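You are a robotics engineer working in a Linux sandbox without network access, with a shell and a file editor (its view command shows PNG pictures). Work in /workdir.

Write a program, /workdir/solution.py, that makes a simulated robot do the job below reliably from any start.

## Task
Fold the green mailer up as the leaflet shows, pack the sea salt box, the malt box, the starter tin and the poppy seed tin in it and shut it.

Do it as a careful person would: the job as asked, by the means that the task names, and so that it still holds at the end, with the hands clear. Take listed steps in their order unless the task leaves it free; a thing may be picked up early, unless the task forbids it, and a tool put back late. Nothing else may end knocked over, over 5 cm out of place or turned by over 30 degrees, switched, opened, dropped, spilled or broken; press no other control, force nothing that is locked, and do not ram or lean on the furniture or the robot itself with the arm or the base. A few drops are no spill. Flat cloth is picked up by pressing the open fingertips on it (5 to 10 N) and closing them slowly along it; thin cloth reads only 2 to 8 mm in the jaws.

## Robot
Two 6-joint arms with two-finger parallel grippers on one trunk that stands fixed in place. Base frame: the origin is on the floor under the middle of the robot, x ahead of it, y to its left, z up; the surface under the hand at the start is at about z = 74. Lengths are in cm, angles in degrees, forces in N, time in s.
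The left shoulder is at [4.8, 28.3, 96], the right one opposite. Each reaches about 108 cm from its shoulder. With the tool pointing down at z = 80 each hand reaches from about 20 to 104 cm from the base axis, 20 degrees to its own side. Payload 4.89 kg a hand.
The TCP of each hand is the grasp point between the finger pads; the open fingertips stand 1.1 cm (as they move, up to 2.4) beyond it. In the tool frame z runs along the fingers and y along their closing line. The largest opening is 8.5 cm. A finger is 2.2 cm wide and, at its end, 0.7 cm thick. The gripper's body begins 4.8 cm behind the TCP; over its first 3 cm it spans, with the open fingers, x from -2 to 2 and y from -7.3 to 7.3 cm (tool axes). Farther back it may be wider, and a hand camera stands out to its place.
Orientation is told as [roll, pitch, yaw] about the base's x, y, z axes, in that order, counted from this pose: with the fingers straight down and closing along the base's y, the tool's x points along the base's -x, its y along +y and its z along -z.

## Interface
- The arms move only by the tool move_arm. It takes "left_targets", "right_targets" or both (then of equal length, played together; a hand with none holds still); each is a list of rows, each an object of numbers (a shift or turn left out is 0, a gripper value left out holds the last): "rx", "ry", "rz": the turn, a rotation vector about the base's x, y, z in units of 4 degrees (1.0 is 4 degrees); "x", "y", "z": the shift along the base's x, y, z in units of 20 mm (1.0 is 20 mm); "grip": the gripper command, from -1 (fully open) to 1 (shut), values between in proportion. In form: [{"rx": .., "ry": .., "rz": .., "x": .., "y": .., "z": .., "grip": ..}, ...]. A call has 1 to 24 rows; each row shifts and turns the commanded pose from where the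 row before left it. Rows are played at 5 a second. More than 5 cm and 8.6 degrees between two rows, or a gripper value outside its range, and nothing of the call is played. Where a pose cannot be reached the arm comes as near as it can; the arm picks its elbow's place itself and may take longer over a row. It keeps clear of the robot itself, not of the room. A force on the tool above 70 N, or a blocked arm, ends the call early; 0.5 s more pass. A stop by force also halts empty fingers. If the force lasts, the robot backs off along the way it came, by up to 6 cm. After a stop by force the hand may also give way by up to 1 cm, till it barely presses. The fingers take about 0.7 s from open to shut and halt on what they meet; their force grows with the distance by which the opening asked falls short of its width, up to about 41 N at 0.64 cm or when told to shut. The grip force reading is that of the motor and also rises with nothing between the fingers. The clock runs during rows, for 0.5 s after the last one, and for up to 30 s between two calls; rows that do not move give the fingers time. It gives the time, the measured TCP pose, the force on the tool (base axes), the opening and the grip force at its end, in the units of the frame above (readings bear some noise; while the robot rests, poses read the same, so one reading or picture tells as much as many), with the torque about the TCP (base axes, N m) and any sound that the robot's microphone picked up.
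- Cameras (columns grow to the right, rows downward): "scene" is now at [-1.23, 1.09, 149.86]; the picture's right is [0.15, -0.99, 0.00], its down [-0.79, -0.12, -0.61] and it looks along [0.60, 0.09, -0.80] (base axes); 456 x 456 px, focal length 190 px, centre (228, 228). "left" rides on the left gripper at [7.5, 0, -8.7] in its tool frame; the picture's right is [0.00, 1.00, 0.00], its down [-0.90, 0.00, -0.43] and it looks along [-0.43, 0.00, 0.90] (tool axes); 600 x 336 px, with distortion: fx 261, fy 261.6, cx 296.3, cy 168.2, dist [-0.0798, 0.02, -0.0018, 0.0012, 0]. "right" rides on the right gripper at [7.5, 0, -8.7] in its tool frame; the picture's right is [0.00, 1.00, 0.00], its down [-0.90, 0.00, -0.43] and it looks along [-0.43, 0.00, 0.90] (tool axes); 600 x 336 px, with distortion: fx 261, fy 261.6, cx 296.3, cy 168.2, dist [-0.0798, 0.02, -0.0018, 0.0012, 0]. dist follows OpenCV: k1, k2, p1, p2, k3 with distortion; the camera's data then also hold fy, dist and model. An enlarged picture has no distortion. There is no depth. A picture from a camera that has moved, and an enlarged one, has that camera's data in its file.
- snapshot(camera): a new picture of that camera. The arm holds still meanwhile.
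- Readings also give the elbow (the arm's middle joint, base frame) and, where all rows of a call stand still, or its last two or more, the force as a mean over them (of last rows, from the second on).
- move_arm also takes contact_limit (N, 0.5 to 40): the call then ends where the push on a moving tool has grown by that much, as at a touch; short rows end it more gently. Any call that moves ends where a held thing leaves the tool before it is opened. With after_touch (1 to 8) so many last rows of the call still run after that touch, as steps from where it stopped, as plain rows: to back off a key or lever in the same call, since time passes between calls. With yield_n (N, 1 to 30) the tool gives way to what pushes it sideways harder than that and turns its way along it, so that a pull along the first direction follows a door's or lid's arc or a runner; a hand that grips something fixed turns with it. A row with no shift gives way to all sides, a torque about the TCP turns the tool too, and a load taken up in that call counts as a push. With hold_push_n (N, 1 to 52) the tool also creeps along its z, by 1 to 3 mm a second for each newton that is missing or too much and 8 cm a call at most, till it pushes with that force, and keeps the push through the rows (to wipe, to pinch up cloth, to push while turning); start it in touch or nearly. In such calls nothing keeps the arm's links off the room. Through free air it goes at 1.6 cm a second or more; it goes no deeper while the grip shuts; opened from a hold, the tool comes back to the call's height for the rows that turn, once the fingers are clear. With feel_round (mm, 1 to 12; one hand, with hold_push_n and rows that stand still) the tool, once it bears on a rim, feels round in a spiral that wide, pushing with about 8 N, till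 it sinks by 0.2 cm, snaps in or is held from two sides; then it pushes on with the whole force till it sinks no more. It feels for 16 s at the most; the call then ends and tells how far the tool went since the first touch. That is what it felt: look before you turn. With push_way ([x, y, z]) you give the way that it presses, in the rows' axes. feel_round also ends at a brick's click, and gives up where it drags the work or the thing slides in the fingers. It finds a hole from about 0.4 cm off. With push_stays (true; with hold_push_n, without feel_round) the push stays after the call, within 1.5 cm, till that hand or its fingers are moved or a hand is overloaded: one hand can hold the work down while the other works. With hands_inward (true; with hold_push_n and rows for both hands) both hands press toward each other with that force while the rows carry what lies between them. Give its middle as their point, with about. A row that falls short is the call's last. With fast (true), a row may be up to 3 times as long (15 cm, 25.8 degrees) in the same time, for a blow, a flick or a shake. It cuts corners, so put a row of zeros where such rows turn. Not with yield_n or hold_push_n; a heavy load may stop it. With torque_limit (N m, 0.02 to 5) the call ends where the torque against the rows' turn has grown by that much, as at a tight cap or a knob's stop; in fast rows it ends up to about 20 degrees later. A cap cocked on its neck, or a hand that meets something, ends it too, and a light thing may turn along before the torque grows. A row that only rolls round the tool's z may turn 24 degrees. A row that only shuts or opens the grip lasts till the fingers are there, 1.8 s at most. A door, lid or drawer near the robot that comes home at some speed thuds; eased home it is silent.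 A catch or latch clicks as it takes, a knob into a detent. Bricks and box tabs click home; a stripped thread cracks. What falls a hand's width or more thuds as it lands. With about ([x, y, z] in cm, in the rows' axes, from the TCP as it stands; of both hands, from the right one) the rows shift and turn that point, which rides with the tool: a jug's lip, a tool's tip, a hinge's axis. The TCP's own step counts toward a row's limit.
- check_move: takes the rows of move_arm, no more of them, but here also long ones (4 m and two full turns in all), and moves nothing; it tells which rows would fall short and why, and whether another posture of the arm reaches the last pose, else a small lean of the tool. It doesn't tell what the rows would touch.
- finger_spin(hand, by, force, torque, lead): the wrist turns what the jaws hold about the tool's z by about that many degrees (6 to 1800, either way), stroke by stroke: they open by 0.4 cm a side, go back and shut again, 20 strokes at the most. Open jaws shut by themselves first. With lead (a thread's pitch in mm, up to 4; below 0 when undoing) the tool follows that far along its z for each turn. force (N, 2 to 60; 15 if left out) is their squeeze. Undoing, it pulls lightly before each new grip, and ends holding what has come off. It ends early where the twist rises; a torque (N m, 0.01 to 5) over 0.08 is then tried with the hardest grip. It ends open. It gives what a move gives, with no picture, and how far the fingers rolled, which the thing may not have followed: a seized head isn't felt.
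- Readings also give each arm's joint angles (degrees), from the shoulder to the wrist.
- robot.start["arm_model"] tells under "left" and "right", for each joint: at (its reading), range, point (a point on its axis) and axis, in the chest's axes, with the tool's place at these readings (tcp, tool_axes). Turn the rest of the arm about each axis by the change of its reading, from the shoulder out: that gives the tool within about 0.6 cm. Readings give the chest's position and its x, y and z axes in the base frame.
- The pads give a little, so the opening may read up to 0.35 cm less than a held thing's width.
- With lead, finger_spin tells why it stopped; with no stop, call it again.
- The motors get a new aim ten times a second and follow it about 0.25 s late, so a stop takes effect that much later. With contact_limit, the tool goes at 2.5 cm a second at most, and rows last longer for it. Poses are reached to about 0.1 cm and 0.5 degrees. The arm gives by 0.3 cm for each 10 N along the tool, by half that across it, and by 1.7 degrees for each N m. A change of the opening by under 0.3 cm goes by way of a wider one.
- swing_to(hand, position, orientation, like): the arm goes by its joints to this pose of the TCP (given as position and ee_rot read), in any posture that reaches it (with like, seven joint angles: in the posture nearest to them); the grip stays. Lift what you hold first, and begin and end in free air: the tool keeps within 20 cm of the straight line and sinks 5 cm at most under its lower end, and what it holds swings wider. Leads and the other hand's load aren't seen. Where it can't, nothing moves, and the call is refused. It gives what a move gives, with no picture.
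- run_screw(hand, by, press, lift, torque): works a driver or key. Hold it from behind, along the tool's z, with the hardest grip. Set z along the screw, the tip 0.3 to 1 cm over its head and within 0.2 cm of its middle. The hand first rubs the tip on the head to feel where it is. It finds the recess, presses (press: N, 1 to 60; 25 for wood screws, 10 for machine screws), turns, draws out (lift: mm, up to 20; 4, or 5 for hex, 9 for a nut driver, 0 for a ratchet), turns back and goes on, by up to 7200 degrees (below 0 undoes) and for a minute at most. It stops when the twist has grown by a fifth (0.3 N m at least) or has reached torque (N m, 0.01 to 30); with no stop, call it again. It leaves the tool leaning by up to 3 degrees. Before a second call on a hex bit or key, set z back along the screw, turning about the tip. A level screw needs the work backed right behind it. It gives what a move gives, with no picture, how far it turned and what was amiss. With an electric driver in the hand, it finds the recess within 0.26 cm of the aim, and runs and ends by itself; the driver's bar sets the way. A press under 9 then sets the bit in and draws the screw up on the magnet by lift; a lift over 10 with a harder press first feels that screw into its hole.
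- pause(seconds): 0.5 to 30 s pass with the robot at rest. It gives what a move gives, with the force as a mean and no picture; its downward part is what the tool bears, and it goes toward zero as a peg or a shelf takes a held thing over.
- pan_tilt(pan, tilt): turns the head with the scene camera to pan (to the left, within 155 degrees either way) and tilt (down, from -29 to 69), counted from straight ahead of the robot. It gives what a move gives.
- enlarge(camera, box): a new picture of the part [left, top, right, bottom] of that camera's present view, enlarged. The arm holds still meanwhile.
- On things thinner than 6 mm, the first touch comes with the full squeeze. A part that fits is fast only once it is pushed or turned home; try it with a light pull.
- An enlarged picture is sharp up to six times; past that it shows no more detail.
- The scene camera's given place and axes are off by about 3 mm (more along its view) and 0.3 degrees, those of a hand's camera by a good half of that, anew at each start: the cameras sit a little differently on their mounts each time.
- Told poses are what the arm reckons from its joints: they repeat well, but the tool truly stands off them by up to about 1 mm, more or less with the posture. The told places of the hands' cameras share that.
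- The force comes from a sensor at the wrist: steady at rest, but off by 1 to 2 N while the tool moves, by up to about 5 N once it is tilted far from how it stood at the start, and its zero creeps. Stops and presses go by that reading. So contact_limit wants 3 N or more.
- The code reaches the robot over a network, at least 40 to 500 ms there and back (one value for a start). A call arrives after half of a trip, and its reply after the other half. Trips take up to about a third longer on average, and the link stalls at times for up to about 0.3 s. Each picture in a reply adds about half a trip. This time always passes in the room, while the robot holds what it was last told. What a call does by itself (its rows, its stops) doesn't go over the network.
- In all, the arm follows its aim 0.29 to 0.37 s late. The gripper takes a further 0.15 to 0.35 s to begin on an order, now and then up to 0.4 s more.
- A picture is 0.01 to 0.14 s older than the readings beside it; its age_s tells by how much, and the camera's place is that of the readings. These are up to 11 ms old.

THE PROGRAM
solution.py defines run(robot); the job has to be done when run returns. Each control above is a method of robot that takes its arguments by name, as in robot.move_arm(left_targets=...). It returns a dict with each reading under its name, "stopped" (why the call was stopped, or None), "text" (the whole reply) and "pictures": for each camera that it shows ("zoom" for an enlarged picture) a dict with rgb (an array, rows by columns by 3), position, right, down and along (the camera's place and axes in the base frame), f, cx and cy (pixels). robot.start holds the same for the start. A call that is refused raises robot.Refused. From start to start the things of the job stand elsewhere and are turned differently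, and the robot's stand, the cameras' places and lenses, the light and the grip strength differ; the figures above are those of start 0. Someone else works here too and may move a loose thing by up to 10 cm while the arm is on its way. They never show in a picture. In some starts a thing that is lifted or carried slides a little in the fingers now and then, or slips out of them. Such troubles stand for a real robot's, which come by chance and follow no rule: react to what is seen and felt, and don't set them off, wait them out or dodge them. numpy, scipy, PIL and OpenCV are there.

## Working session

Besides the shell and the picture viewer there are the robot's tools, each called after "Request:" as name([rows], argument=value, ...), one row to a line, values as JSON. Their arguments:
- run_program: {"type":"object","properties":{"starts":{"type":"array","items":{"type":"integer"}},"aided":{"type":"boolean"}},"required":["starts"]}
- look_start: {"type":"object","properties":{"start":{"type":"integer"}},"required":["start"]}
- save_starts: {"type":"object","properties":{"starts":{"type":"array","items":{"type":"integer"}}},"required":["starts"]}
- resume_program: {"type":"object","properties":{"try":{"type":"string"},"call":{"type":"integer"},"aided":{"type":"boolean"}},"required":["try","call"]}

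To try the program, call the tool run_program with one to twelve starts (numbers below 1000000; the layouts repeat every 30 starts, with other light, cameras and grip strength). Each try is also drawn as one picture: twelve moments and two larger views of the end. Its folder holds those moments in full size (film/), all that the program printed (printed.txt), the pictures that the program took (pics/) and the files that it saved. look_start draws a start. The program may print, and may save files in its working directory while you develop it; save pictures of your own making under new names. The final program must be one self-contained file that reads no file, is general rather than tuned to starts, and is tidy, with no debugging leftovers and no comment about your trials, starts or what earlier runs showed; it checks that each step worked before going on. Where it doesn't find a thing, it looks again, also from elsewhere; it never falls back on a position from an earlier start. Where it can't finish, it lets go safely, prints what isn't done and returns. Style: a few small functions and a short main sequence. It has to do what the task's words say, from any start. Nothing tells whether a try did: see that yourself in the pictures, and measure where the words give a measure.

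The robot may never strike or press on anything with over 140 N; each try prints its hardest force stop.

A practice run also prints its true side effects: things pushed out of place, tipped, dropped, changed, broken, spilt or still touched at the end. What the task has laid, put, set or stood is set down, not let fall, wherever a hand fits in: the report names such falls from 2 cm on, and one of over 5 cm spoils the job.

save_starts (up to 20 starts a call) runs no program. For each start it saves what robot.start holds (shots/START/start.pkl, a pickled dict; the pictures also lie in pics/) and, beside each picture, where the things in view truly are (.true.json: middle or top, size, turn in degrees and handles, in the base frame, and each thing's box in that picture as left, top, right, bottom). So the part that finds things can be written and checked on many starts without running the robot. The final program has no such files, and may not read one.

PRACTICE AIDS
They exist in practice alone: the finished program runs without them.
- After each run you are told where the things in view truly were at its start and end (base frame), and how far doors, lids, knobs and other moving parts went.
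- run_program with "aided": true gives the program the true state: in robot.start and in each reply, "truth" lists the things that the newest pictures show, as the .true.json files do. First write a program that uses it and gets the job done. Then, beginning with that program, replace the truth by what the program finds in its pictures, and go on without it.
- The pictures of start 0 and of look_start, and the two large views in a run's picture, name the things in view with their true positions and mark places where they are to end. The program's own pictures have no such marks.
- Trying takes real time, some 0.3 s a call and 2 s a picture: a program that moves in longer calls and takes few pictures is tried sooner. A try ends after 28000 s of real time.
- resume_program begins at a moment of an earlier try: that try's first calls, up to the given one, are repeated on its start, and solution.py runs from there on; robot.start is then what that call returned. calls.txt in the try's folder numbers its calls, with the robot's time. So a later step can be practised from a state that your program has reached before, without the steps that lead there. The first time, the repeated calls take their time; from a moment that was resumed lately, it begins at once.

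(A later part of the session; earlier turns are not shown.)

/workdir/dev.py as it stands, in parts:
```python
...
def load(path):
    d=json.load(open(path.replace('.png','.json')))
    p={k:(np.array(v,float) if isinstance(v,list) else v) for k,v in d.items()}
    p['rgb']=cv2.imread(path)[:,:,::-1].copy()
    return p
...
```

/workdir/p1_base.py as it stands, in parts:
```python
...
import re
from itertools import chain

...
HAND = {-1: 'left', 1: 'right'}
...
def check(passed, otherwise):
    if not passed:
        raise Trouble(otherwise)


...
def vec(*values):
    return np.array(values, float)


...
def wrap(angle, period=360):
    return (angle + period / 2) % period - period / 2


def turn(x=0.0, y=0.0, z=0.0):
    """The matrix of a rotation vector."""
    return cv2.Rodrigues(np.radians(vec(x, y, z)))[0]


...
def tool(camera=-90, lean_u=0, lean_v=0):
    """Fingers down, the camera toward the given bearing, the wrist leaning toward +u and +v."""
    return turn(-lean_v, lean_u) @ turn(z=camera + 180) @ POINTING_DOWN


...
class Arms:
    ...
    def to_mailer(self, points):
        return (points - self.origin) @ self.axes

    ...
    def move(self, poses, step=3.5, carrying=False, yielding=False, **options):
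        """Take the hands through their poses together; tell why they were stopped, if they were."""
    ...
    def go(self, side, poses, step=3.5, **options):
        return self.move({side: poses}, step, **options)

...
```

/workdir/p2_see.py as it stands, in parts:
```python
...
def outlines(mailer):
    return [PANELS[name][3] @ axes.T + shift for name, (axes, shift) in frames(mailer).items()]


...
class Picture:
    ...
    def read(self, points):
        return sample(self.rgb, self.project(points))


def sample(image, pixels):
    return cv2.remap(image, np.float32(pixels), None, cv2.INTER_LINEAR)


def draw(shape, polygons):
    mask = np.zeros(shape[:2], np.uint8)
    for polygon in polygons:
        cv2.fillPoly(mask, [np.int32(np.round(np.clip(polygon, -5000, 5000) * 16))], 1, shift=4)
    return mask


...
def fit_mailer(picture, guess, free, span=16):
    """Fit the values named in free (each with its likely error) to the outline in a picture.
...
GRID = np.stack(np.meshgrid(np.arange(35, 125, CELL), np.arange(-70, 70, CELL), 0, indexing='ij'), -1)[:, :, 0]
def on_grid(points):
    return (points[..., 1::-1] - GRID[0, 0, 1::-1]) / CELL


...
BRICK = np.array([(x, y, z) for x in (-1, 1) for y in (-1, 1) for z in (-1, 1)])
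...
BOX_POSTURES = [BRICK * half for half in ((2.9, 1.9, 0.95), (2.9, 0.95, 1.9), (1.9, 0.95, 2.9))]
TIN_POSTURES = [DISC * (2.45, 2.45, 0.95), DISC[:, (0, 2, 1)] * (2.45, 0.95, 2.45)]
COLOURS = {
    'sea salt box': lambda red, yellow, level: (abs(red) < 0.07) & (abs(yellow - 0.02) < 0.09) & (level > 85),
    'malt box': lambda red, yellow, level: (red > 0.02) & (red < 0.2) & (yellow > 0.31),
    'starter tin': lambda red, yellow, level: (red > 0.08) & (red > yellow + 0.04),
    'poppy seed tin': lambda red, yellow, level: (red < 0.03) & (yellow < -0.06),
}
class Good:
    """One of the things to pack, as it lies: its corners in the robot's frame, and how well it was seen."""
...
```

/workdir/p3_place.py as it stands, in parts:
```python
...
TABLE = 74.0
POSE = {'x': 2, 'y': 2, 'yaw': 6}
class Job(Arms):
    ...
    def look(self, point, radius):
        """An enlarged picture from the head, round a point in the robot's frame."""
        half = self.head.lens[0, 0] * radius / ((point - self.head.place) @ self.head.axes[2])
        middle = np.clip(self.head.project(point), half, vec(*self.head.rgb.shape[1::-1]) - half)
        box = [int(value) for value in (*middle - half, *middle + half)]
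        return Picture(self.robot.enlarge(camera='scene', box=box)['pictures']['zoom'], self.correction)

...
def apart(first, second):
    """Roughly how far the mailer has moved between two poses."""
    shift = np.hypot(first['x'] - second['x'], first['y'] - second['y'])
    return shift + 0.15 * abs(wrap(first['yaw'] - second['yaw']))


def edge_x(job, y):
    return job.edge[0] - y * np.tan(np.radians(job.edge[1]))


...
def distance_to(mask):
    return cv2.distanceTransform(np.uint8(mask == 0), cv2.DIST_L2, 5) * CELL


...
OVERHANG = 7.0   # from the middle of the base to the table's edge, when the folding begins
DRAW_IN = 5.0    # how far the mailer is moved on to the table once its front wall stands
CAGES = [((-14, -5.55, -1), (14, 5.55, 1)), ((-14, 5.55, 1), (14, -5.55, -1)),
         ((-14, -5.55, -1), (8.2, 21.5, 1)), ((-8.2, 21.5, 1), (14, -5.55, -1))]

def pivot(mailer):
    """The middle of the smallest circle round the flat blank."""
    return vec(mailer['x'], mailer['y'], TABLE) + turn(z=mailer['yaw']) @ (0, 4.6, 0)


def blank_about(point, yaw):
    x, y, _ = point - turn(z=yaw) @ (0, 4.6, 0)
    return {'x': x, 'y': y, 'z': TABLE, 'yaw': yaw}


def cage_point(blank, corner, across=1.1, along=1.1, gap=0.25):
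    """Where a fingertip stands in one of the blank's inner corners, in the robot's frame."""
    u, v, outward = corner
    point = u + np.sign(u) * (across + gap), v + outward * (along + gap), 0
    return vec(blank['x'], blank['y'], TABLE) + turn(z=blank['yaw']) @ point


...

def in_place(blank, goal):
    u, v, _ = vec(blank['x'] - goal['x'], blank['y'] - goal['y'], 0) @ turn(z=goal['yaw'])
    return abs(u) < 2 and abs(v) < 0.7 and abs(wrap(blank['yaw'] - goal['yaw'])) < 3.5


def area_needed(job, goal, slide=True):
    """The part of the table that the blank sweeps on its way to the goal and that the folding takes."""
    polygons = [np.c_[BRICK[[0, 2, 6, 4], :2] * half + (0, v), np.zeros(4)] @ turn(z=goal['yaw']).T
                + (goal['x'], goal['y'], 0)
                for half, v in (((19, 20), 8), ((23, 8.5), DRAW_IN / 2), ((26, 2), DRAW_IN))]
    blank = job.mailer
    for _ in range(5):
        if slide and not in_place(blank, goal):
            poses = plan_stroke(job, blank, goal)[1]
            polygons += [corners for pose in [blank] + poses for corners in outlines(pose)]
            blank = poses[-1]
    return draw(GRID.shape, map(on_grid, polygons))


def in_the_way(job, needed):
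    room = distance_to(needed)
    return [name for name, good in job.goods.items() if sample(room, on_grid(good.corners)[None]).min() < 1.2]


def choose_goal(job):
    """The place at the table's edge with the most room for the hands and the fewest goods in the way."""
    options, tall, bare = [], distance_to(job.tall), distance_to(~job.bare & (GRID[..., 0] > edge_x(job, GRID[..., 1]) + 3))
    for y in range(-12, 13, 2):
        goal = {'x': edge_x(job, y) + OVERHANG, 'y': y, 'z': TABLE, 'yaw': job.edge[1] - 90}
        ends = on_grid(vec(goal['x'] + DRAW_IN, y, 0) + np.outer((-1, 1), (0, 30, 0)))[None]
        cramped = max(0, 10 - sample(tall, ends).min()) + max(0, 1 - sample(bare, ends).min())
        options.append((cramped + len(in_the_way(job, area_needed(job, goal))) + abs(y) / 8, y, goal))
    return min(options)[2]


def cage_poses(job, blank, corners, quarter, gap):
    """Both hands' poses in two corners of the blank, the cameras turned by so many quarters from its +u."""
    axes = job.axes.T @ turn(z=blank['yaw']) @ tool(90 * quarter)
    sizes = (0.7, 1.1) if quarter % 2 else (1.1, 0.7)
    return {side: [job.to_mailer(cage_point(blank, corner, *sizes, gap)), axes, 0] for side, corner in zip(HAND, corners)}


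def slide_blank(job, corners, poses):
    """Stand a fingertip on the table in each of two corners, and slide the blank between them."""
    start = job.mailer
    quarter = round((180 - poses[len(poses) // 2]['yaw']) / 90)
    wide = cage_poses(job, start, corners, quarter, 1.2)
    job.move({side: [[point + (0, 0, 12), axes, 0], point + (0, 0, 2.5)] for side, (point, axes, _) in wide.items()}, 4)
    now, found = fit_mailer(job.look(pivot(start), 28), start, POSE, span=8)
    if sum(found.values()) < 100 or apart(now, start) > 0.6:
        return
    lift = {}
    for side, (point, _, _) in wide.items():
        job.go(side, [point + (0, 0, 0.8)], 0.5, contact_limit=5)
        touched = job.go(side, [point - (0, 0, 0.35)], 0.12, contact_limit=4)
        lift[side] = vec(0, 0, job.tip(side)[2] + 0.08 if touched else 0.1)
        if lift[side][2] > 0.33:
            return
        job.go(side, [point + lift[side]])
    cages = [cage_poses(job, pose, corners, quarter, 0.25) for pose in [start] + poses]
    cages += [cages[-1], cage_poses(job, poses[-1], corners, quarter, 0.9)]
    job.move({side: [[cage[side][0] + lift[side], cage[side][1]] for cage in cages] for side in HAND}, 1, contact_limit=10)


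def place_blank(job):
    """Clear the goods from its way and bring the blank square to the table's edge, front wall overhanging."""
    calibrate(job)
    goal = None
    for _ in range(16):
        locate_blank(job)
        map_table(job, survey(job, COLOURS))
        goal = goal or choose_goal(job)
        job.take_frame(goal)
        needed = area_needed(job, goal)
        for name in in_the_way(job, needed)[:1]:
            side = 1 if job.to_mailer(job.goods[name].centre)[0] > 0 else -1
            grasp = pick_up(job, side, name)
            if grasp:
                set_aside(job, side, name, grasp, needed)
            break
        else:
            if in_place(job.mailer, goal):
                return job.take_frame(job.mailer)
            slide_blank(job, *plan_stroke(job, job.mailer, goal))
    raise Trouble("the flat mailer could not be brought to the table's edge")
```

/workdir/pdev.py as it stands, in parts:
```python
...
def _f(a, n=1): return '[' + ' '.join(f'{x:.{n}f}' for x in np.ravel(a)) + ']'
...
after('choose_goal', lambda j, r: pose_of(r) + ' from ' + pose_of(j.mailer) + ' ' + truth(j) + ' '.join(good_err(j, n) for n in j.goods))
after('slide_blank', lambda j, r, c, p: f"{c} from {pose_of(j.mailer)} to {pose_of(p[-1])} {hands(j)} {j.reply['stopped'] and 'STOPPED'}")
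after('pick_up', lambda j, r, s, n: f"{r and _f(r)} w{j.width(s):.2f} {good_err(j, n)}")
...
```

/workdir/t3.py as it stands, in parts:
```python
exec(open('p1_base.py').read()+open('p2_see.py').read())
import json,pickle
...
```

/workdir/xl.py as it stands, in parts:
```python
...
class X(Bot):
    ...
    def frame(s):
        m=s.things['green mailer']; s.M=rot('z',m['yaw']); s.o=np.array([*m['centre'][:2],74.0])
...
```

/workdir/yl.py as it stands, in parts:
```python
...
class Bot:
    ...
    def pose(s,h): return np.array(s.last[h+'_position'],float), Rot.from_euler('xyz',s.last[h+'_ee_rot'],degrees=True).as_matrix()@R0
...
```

```bash
cd /workdir
python3 - <<'E'
s=open('p3_place.py').read()
a=s.index("CAGES = ["); b=s.index("def pivot")
s=s[:a]+'''FRONT_CORNER = {side: vec(14 * side, -5.55, 0) for side in HAND}
BACK_CORNER = {side: vec(14 * side, 5.55, 0) for side in HAND}
FLAP_CORNER = {side: vec(8.2 * side, 21.5, 0) for side in HAND}


'''+s[b:]
a=s.index("def cage_point"); b=s.index("def in_place")
s=s[:a]+'''def corner_point(blank, corner, offset=(1.4, 1.1)):
    """Where a fingertip stands in one of the blank's inner corners, in the robot's frame."""
    return vec(blank['x'], blank['y'], TABLE) + turn(z=blank['yaw']) @ (corner + np.sign(corner) * (*offset, 0))


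def overreach(job, blank, corners):
    """How far a fingertip in these corners would be out of reach, and how far off the table."""
    tips = [corner_point(blank, corner) for corner in corners]
    return (max(0, *(np.hypot(x - 6, y + 42 * side) - 89.5 for side, (x, y, _) in zip(HAND, tips))),
            max(0, *(edge_x(job, y) - 0.6 - x for x, y, _ in tips)))


def stroke(blank, shift, spin):
    count = int(max(abs(spin) / 5, np.linalg.norm(shift) / 2)) + 1
    return [blank_about(pivot(blank) + part * shift, blank['yaw'] + part * spin)
            for part in np.linspace(0, 1, count + 1)]


def plan_stroke(job, blank, goal):
    """Two corners for the left and the right fingertip, and the poses through which they take the blank.

    The blank is either pushed straight at two like corners or turned at two opposite ones. It is
    never driven by the edges of both ears, between which the fingers would wedge and buckle it.
    """
    wanted, axes = wrap(goal['yaw'] - blank['yaw']), turn(z=goal['yaw'])
    u, v, _ = (pivot(goal) - pivot(blank)) @ axes
    if abs(wanted) < np.clip(2.5 * abs(v), 2.5, 20):
        corners = BACK_CORNER if v < 0 else FRONT_CORNER
        return (corners[-1], corners[1]), stroke(blank, axes @ (np.clip(u, -abs(v), abs(v)), v, 0), wanted)
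    way, shift, options = int(np.sign(wanted)), axes @ (u, v + 4, 0), []
    pairs = [(BACK_CORNER[-way], FRONT_CORNER[way]), *((FRONT_CORNER[s], FLAP_CORNER[-s]) for s in HAND)]
    for corners in pairs + [pair[::-1] for pair in pairs]:
        left, right = (corner_point(blank, corner) for corner in corners)
        slant = np.degrees(np.arctan2(right[0] - left[0], left[1] - right[1]))
        spin = np.clip(wanted, min(0, -52 - slant), max(0, 52 - slant))
        poses = stroke(blank, shift * min(1, 0.1 * abs(spin) / np.linalg.norm(shift)), spin)
        far, off = overreach(job, blank, corners)
        poses[1:] = takewhile(lambda pose: sum(overreach(job, pose, corners)) <= far + off, poses[1:])
        if abs(slant) < 62 and len(poses) > 1:
            options.append((abs(wrap(goal['yaw'] - poses[-1]['yaw'])) + 30 * far + 10 * off, corners, poses))
    check(options, 'the flat mailer lies out of reach')
    return min(options, key=lambda option: option[0])[1:]


'''+s[b:]
s=s.replace("return abs(u) < 2 and abs(v) < 0.7 and abs(wrap(blank['yaw'] - goal['yaw'])) < 3.5","return abs(v) < 0.6 and abs(wrap(blank['yaw'] - goal['yaw'])) < 3")
s=s.replace("    u, v, _ = vec(blank['x'] - goal['x'], blank['y'] - goal['y'], 0) @ turn(z=goal['yaw'])\n    return abs(v)","    _, v, _ = vec(blank['x'] - goal['x'], blank['y'] - goal['y'], 0) @ turn(z=goal['yaw'])\n    return abs(v)")
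a=s.index("def area_needed"); b=s.index("def in_the_way")
s=s[:a]+'''def plan_slide(job, goal):
    """All the poses that the blank is to pass through."""
    poses = [job.mailer]
    for _ in range(6):
        if not in_place(poses[-1], goal):
            poses += plan_stroke(job, poses[-1], goal)[1]
    return poses


def area_needed(poses):
    """The part of the table that the blank sweeps, and that the folding takes at its last pose."""
    last = poses[-1]
    boxes = [BRICK[[0, 2, 6, 4]] * half + (0, v, 0)
             for half, v in (((19, 20, 0), 8), ((23, 8.5, 0), DRAW_IN / 2), ((26, 2, 0), DRAW_IN))]
    polygons = [box @ turn(z=last['yaw']).T + (last['x'], last['y'], 0) for box in boxes]
    return draw(GRID.shape, map(on_grid, polygons + [corners for pose in poses for corners in outlines(pose)]))


'''+s[b:]
a=s.index("def choose_goal"); b=s.index("def place_blank")
s=s[:a]+'''def choose_goal(job):
    """The place at the table's edge with the most room for the hands and the fewest goods in the way."""
    options, tall = [], distance_to(job.tall)
    for y in range(-10, 11, 2):
        goal = {'x': edge_x(job, y) + OVERHANG, 'y': y, 'z': TABLE, 'yaw': job.edge[1] - 90}
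        poses = plan_slide(job, goal)
        ends = on_grid(vec(goal['x'] + DRAW_IN, poses[-1]['y'], 0) + np.outer((-1, 1), (0, 30, 0)))
        cramped = max(0, 10 - sample(tall, ends[None]).min())
        cost = cramped + len(in_the_way(job, area_needed(poses))) + abs(poses[-1]['y']) / 8
        options.append((cost + abs(poses[-1]['y'] - y) / 4, y, goal))
    return min(options)[2]


def slide_blank(job, corners, poses):
    """Stand a fingertip on the table in each of two corners, and push the blank through its poses."""
    quarter = round((180 - poses[len(poses) // 2]['yaw']) / 90)
    tip = vec(0.65, 1.1) if quarter % 2 else vec(1.1, 0.65)
    play = (0.3, 0.3) if max(corner[1] for corner in corners) > 20 else (0.65, 0)

    def at(side, blank, gap, height):
        point = corner_point(blank, corners[side > 0], tip + gap) + (0, 0, height)
        return [job.to_mailer(point), job.axes.T @ turn(z=blank['yaw']) @ tool(90 * quarter), 0]

    job.move({side: [at(side, poses[0], 1.2, height) for height in (7, 2.5)] for side in HAND}, 4)
    now, found = fit_mailer(job.look(pivot(poses[0]), 28), poses[0], POSE, span=8)
    if sum(found.values()) < 100 or apart(now, poses[0]) > 0.6:
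        return
    height = {}
    for side in HAND:
        job.go(side, [at(side, poses[0], 1.2, 0.6)], 0.5, contact_limit=5)
        touched = job.go(side, [at(side, poses[0], 1.2, -0.35)], 0.12, contact_limit=4)
        height[side] = 0.1 + (job.tip(side)[2] if touched else 0.03)
        if height[side] > 0.32:
            return
        job.go(side, [at(side, poses[0], 1.2, height[side])])
    job.move({side: [at(side, pose, play, height[side]) for pose in poses + poses[-1:]]
              + [at(side, poses[-1], 1, height[side] + 0.1)] for side in HAND}, 1, contact_limit=8)


'''+s[b:]
s=s.replace("needed = area_needed(job, goal)","needed = area_needed(plan_slide(job, goal))")
open('p3_place.py','w').write(s)
s=open('p1_base.py').read()
s=s.replace("from itertools import chain","from itertools import chain, takewhile")
open('p1_base.py','w').write(s)
s=open('pdev.py').read()
s=s.replace('f"{c} from','f"{_f(np.array(c)[:, :2], 0)} from')
open('pdev.py','w').write(s)
E
cat > lay.py <<'E'
import json
def layout(s):
    T={}
    for c in('scene','left','right'):
        for t in json.load(open(f'/workdir/shots/{s}/pics/000_{c}.true.json'))['things']: T[t['name']]=t
    return T
EDGE={s:65 if s in(3,10,12,20,24,27) else 60 for s in range(30)}
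STAMP={0:45,1:45,2:55,3:50,4:55,5:45,6:35,7:55,8:45,9:45,10:40,11:45,12:40,13:45,14:45,15:35,16:35,17:35,18:50,19:45,20:40,21:45,22:35,23:40,24:40,25:45,26:50,27:50,28:35,29:35}
E
cat > t4.py <<'E'
exec(open('p1_base.py').read()+open('p2_see.py').read()+open('p3_place.py').read())
from lay import *
import types,time
for s in range(30):
    T=layout(s); m=T['green mailer']; job=types.SimpleNamespace(edge=vec(EDGE[s],0),mailer={'x':m['centre'][0],'y':m['centre'][1],'z':74,'yaw':m['yaw']})
    job.goods={n:Good(n,(BOX_POSTURES if 'box' in n else TIN_POSTURES)[0],vec(*T[n]['centre']),T[n]['yaw'],0) for n in COLOURS}
    job.tall=(np.hypot(GRID[...,0]-EDGE[s]-11,GRID[...,1]-STAMP[s]-1)<2)|(np.hypot(GRID[...,0]-EDGE[s]-21,GRID[...,1]-STAMP[s])<2)
    t=time.time()
    try: goal=choose_goal(job)
    except Trouble as e: print(s,e); continue
    o=f"{s} y{m['centre'][1]:.0f}->{goal['y']} st{STAMP[s]-goal['y']} move {[n[:4] for n in in_the_way(job,area_needed(plan_slide(job,goal)))]} {m['yaw']:.0f}"
    b=job.mailer
    for k in range(7):
        if in_place(b,goal): break
        c,p=plan_stroke(job,b,goal); b=p[-1]; nm=''.join('FBT'[int(x[1]>0)+int(x[1]>20)]+'lr'[int(x[0]>0)] for x in c)
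        ov=np.max([overreach(job,q,c) for q in p],0)
        o+=f" {nm}>{b['x']:.0f},{b['y']:.0f},{wrap(b['yaw']):.0f}"+(f"!{ov.round(1)}" if ov.any() else '')
    print(o,f'{time.time()-t:.1f}s')
E
python3 t4.py
```

```text
0 y-3->0 st45 move ['sea '] -37 TlFr>73,-1,-71 FlBr>71,0,-90 BlBr>67,0,-90 0.2s
1 y2->4 st41 move [] -56 TlFr>74,3,-71 FlBr>72,4,-90 BlBr>67,4,-90 0.2s
2 y5->0 st55 move ['malt'] -79 BlBr>67,1,-90 0.1s
3 y7->0 st50 move ['popp'] 107 FrTl>80,5,-178 FlTr>76,1,-105![5. 0.] BlFr>76,0,-90 BlBr>72,0,-90 0.4s
4 y7->6 st49 move ['popp'] -95 BlBr>67,6,-90 0.1s
5 y2->0 st45 move ['malt', 'popp'] -75 BlBr>67,0,-90 0.1s
6 y-13->-8 st43 move ['sea '] -56 FlBr>73,-9,-90 BlBr>67,-8,-90 0.2s
7 y11->0 st55 move ['malt', 'popp'] -117 BlFr>76,7,-90 BlBr>67,-0,-90 0.2s
8 y-4->0 st45 move ['malt'] -169 FlTr>72,-2,-90![6. 0.] BlBr>67,-0,-90 0.3s
9 y6->0 st45 move ['popp'] -61 FlBr>72,5,-90 BlBr>67,0,-90 0.1s
10 y7->-2 st42 move [] 125 FrTl>81,3,-178 FlTr>76,-1,-100![5.6 0. ] BlBr>72,-2,-90 0.4s
11 y-1->0 st45 move [] -119 BlFr>72,-1,-90 BlBr>67,0,-90 0.1s
12 y-7->-4 st44 move ['malt'] -73 FlBr>76,-4,-90 BlBr>72,-4,-90 0.1s
13 y-1->4 st41 move [] -92 BlBr>67,4,-90 0.1s
14 y4->0 st45 move ['malt'] -96 BlBr>67,0,-90 0.1s
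15 y-11->-6 st41 move [] -111 FlTr>75,-11,-107 BlBr>67,-6,-90 0.1s
16 y-6->-6 st41 move ['sea '] -101 BlBr>67,-6,-90 0.1s
17 y-8->-6 st41 move [] -62 FlBr>71,-6,-90![0.  0.1] BlBr>67,-6,-90 0.1s
18 y4->0 st50 move ['malt', 'popp'] -57 TlFr>76,4,-66 FlBr>74,4,-90 BlBr>67,-0,-90 0.2s
19 y3->2 st43 move [] -94 BlBr>67,2,-90 0.1s
20 y-6->-2 st42 move [] -115 BlFr>76,-5,-90![0.9 0.8] BlBr>72,-2,-90 0.1s
21 y-5->0 st45 move ['sea '] 73 TrFl>76,-5,-2 TlFr>71,-1,-75![1. 0.] FlBr>71,0,-90 BlBr>67,0,-90 0.5s
22 y-9->-6 st41 move ['star'] -97 BlBr>67,-6,-90 0.1s
23 y-1->-2 st42 move ['malt'] -115 BlFr>71,-2,-90 BlBr>67,-2,-90 0.1s
24 y3->-2 st42 move ['malt'] 71 TrFl>81,-6,-2 TlFr>76,-3,-70![5. 0.] FlBr>76,-2,-90 BlBr>72,-2,-90 0.5s
25 y-3->0 st45 move [] -113 BlFr>72,-3,-90 BlBr>67,0,-90 0.1s
26 y-5->0 st50 move ['sea '] -45 TlFr>73,-2,-68 FlBr>71,0,-90 BlBr>67,0,-90 0.2s
27 y7->2 st48 move [] 58 TrFl>80,-1,-2 TlFr>76,1,-80![6. 0.] BlBr>72,2,-90 0.4s
28 y-6->-10 st45 move ['malt'] -97 BlBr>67,-10,-90 0.1s
29 y-2->-6 st41 move [] -108 BlFr>71,-5,-90 BlBr>67,-6,-90 0.1s
```

```bash
cd /workdir && python3 - <<'E'
s=open('p3_place.py').read()
a=s.index("def stroke("); b=s.index("def in_place")
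s=s[:a]+'''def stroke(blank, shift, spin):
    count = int(max(abs(spin) / 5, np.linalg.norm(shift) / 2)) + 1
    return [blank_about(pivot(blank) + part * shift, blank['yaw'] + part * spin)
            for part in np.linspace(0, 1, count + 1)]


def turning_stroke(job, blank, goal, corners):
    """The poses of a turn at two opposite corners, as far as the hands can take it, and what is left to do."""
    left, right = (corner_point(blank, corner) for corner in corners)
    slant = np.degrees(np.arctan2(right[0] - left[0], left[1] - right[1]))
    wanted = wrap(goal['yaw'] - blank['yaw'])
    spin = np.clip(wanted, min(0, -52 - slant), max(0, 52 - slant))
    ready = pivot(goal) + (4 if abs(wanted - spin) < 20 else -1.5, 0, 0)
    shift, caged = ready - pivot(blank), max(corner[1] for corner in corners) > 20
    poses = stroke(blank, shift * (1 if caged else min(1, 0.1 * abs(spin) / np.linalg.norm(shift))), spin)
    for pose in poses[1:] if caged else []:
        far, off = overreach(job, pose, corners)
        pose['x'] += off - 1.2 * far
    far, off = overreach(job, blank, corners)
    poses[1:] = takewhile(lambda pose: sum(overreach(job, pose, corners)) < far + off + 0.1, poses[1:])
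    left_over = abs(wrap(goal['yaw'] - poses[-1]['yaw'])) + 1.5 * abs(pivot(poses[-1]) - ready)[0]
    return left_over + 30 * far + 10 * off + 20 * max(0, abs(slant) - 60) + 99 * (len(poses) == 1), corners, poses


def plan_stroke(job, blank, goal):
    """Two corners for the left and the right fingertip, and the poses through which they take the blank.

    The blank is either pushed straight at two like corners or turned at two opposite ones. It is
    never driven by the edges of both ears, between which the fingers would wedge and buckle it.
    """
    wanted, axes = wrap(goal['yaw'] - blank['yaw']), turn(z=goal['yaw'])
    u, v, _ = (pivot(goal) - pivot(blank)) @ axes
    if abs(wanted) < np.clip(2.5 * abs(v), 2.5, 20):
        corners = BACK_CORNER if v < 0 else FRONT_CORNER
        return (corners[-1], corners[1]), stroke(blank, axes @ (np.clip(u, -abs(v), abs(v)), v, 0), wanted)
    way = int(np.sign(wanted))
    pairs = [(BACK_CORNER[-way], FRONT_CORNER[way]), *((FRONT_CORNER[side], FLAP_CORNER[-side]) for side in HAND)]
    options = [turning_stroke(job, blank, goal, corners) for pair in pairs for corners in (pair, pair[::-1])]
    return min(options, key=lambda option: option[0])[1:]


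'''+s[b:]
open('p3_place.py','w').write(s)
E
python3 t4.py | cut -c1-170
```

```text
0 y-3->0 st45 move ['sea '] -37 TlFr>66,0,-90 FlFr>67,0,-90 0.3s
1 y2->4 st41 move [] -56 TlFr>68,4,-90 BlBr>67,4,-90 0.2s
2 y5->0 st55 move ['malt'] -79 BlBr>67,1,-90 0.1s
3 y7->0 st50 move ['popp'] 107 FrTl>80,5,-178 FrTl>80,5,-175 FlTr>67,0,-95![4.2 2.5] FlFr>72,0,-90![0.  5.1] 0.8s
4 y7->6 st49 move ['popp'] -95 BlBr>67,6,-90 0.1s
5 y2->0 st45 move ['malt', 'popp'] -75 BlBr>67,0,-90 0.1s
6 y-13->-8 st43 move ['sea '] -56 FlBr>73,-9,-90 BlBr>67,-8,-90 0.2s
7 y11->0 st55 move ['malt', 'popp'] -117 BlFr>76,7,-90 BlBr>67,-0,-90 0.3s
8 y-4->0 st45 move ['malt'] -169 FrTl>76,5,-169![0.4 0. ] FlTr>66,0,-90 FlFr>67,0,-90 0.5s
9 y6->0 st45 move ['popp'] -61 FlBr>72,5,-90 BlBr>67,0,-90 0.2s
10 y7->-2 st42 move [] 125 FrTl>80,3,-178 FrTl>80,3,-175 FlTr>66,-2,-90![4.8 4.6] FlFr>72,-2,-90![0.  4.6] 0.6s
11 y-1->0 st45 move [] -119 BlFr>72,-1,-90 BlBr>67,0,-90 0.2s
12 y-7->-4 st44 move ['malt'] -73 FlBr>76,-4,-90 BlBr>72,-4,-90 0.2s
13 y-1->4 st41 move [] -92 BlBr>67,4,-90 0.1s
14 y4->0 st45 move ['malt'] -96 BlBr>67,0,-90 0.1s
15 y-11->-6 st41 move [] -111 FlTr>69,-6,-90 BlBr>67,-6,-90 0.2s
16 y-6->-6 st41 move ['sea '] -101 BlBr>67,-6,-90 0.1s
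17 y-8->-6 st41 move [] -62 FlBr>71,-6,-90![0.  0.1] BlBr>67,-6,-90 0.1s
18 y4->0 st50 move ['malt', 'popp'] -57 TlFr>66,-0,-90 FlFr>67,0,-90 0.2s
19 y3->2 st43 move [] -94 BlBr>67,2,-90 0.1s
20 y-6->0 st40 move [] -115 FlTr>69,-2,-98 BlFr>70,-2,-90![0.  3.8] FlFr>72,-0,-90![0.  0.9] 0.3s
21 y-5->0 st45 move ['sea '] 73 TrFl>76,-5,-11![0. 0.] TlFr>66,-0,-90 FlFr>67,0,-90 0.7s
22 y-9->-6 st41 move ['star'] -97 BlBr>67,-6,-90 0.0s
23 y-1->-2 st42 move ['malt'] -115 BlFr>71,-2,-90 BlBr>67,-2,-90 0.1s
24 y3->-2 st42 move ['malt'] 71 TrFl>80,-6,-2 TlFr>67,-2,-85![4.3 3.2] FlFr>72,-2,-90![0.  5.8] 0.4s
25 y-3->0 st45 move [] -113 BlFr>72,-3,-90 BlBr>67,0,-90 0.1s
26 y-5->0 st50 move ['sea '] -45 TlFr>66,-0,-90 FlFr>67,0,-90 0.2s
27 y7->2 st48 move [] 58 TrFl>80,-2,-7 TlFr>66,2,-90![4.9 4.6] FlFr>72,2,-90![0.  4.6] 0.4s
28 y-6->-10 st45 move ['malt'] -97 BlBr>67,-10,-90 0.0s
29 y-2->-6 st41 move [] -108 BlFr>71,-5,-90 BlBr>67,-6,-90 0.1s
```

```bash
cd /workdir && ls
```

```text
clr.py
dev.py
e1.py
e2.py
e3.py
e4.py
e5.py
e6.py
f1.py
f2.py
f3.py
f4.py
f5.py
g1.py
g2.py
g3.py
kin.py
lay.py
lib.py
main.py
mk.sh
montage.py
ov.py
p1_base.py
p2_see.py
p3_place.py
pdev.py
pics
rect.py
runs
shots
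solution.py
start0
t.py
t1.py
t2.py
t3.py
t4.py
v
xl.py
yl.py
```

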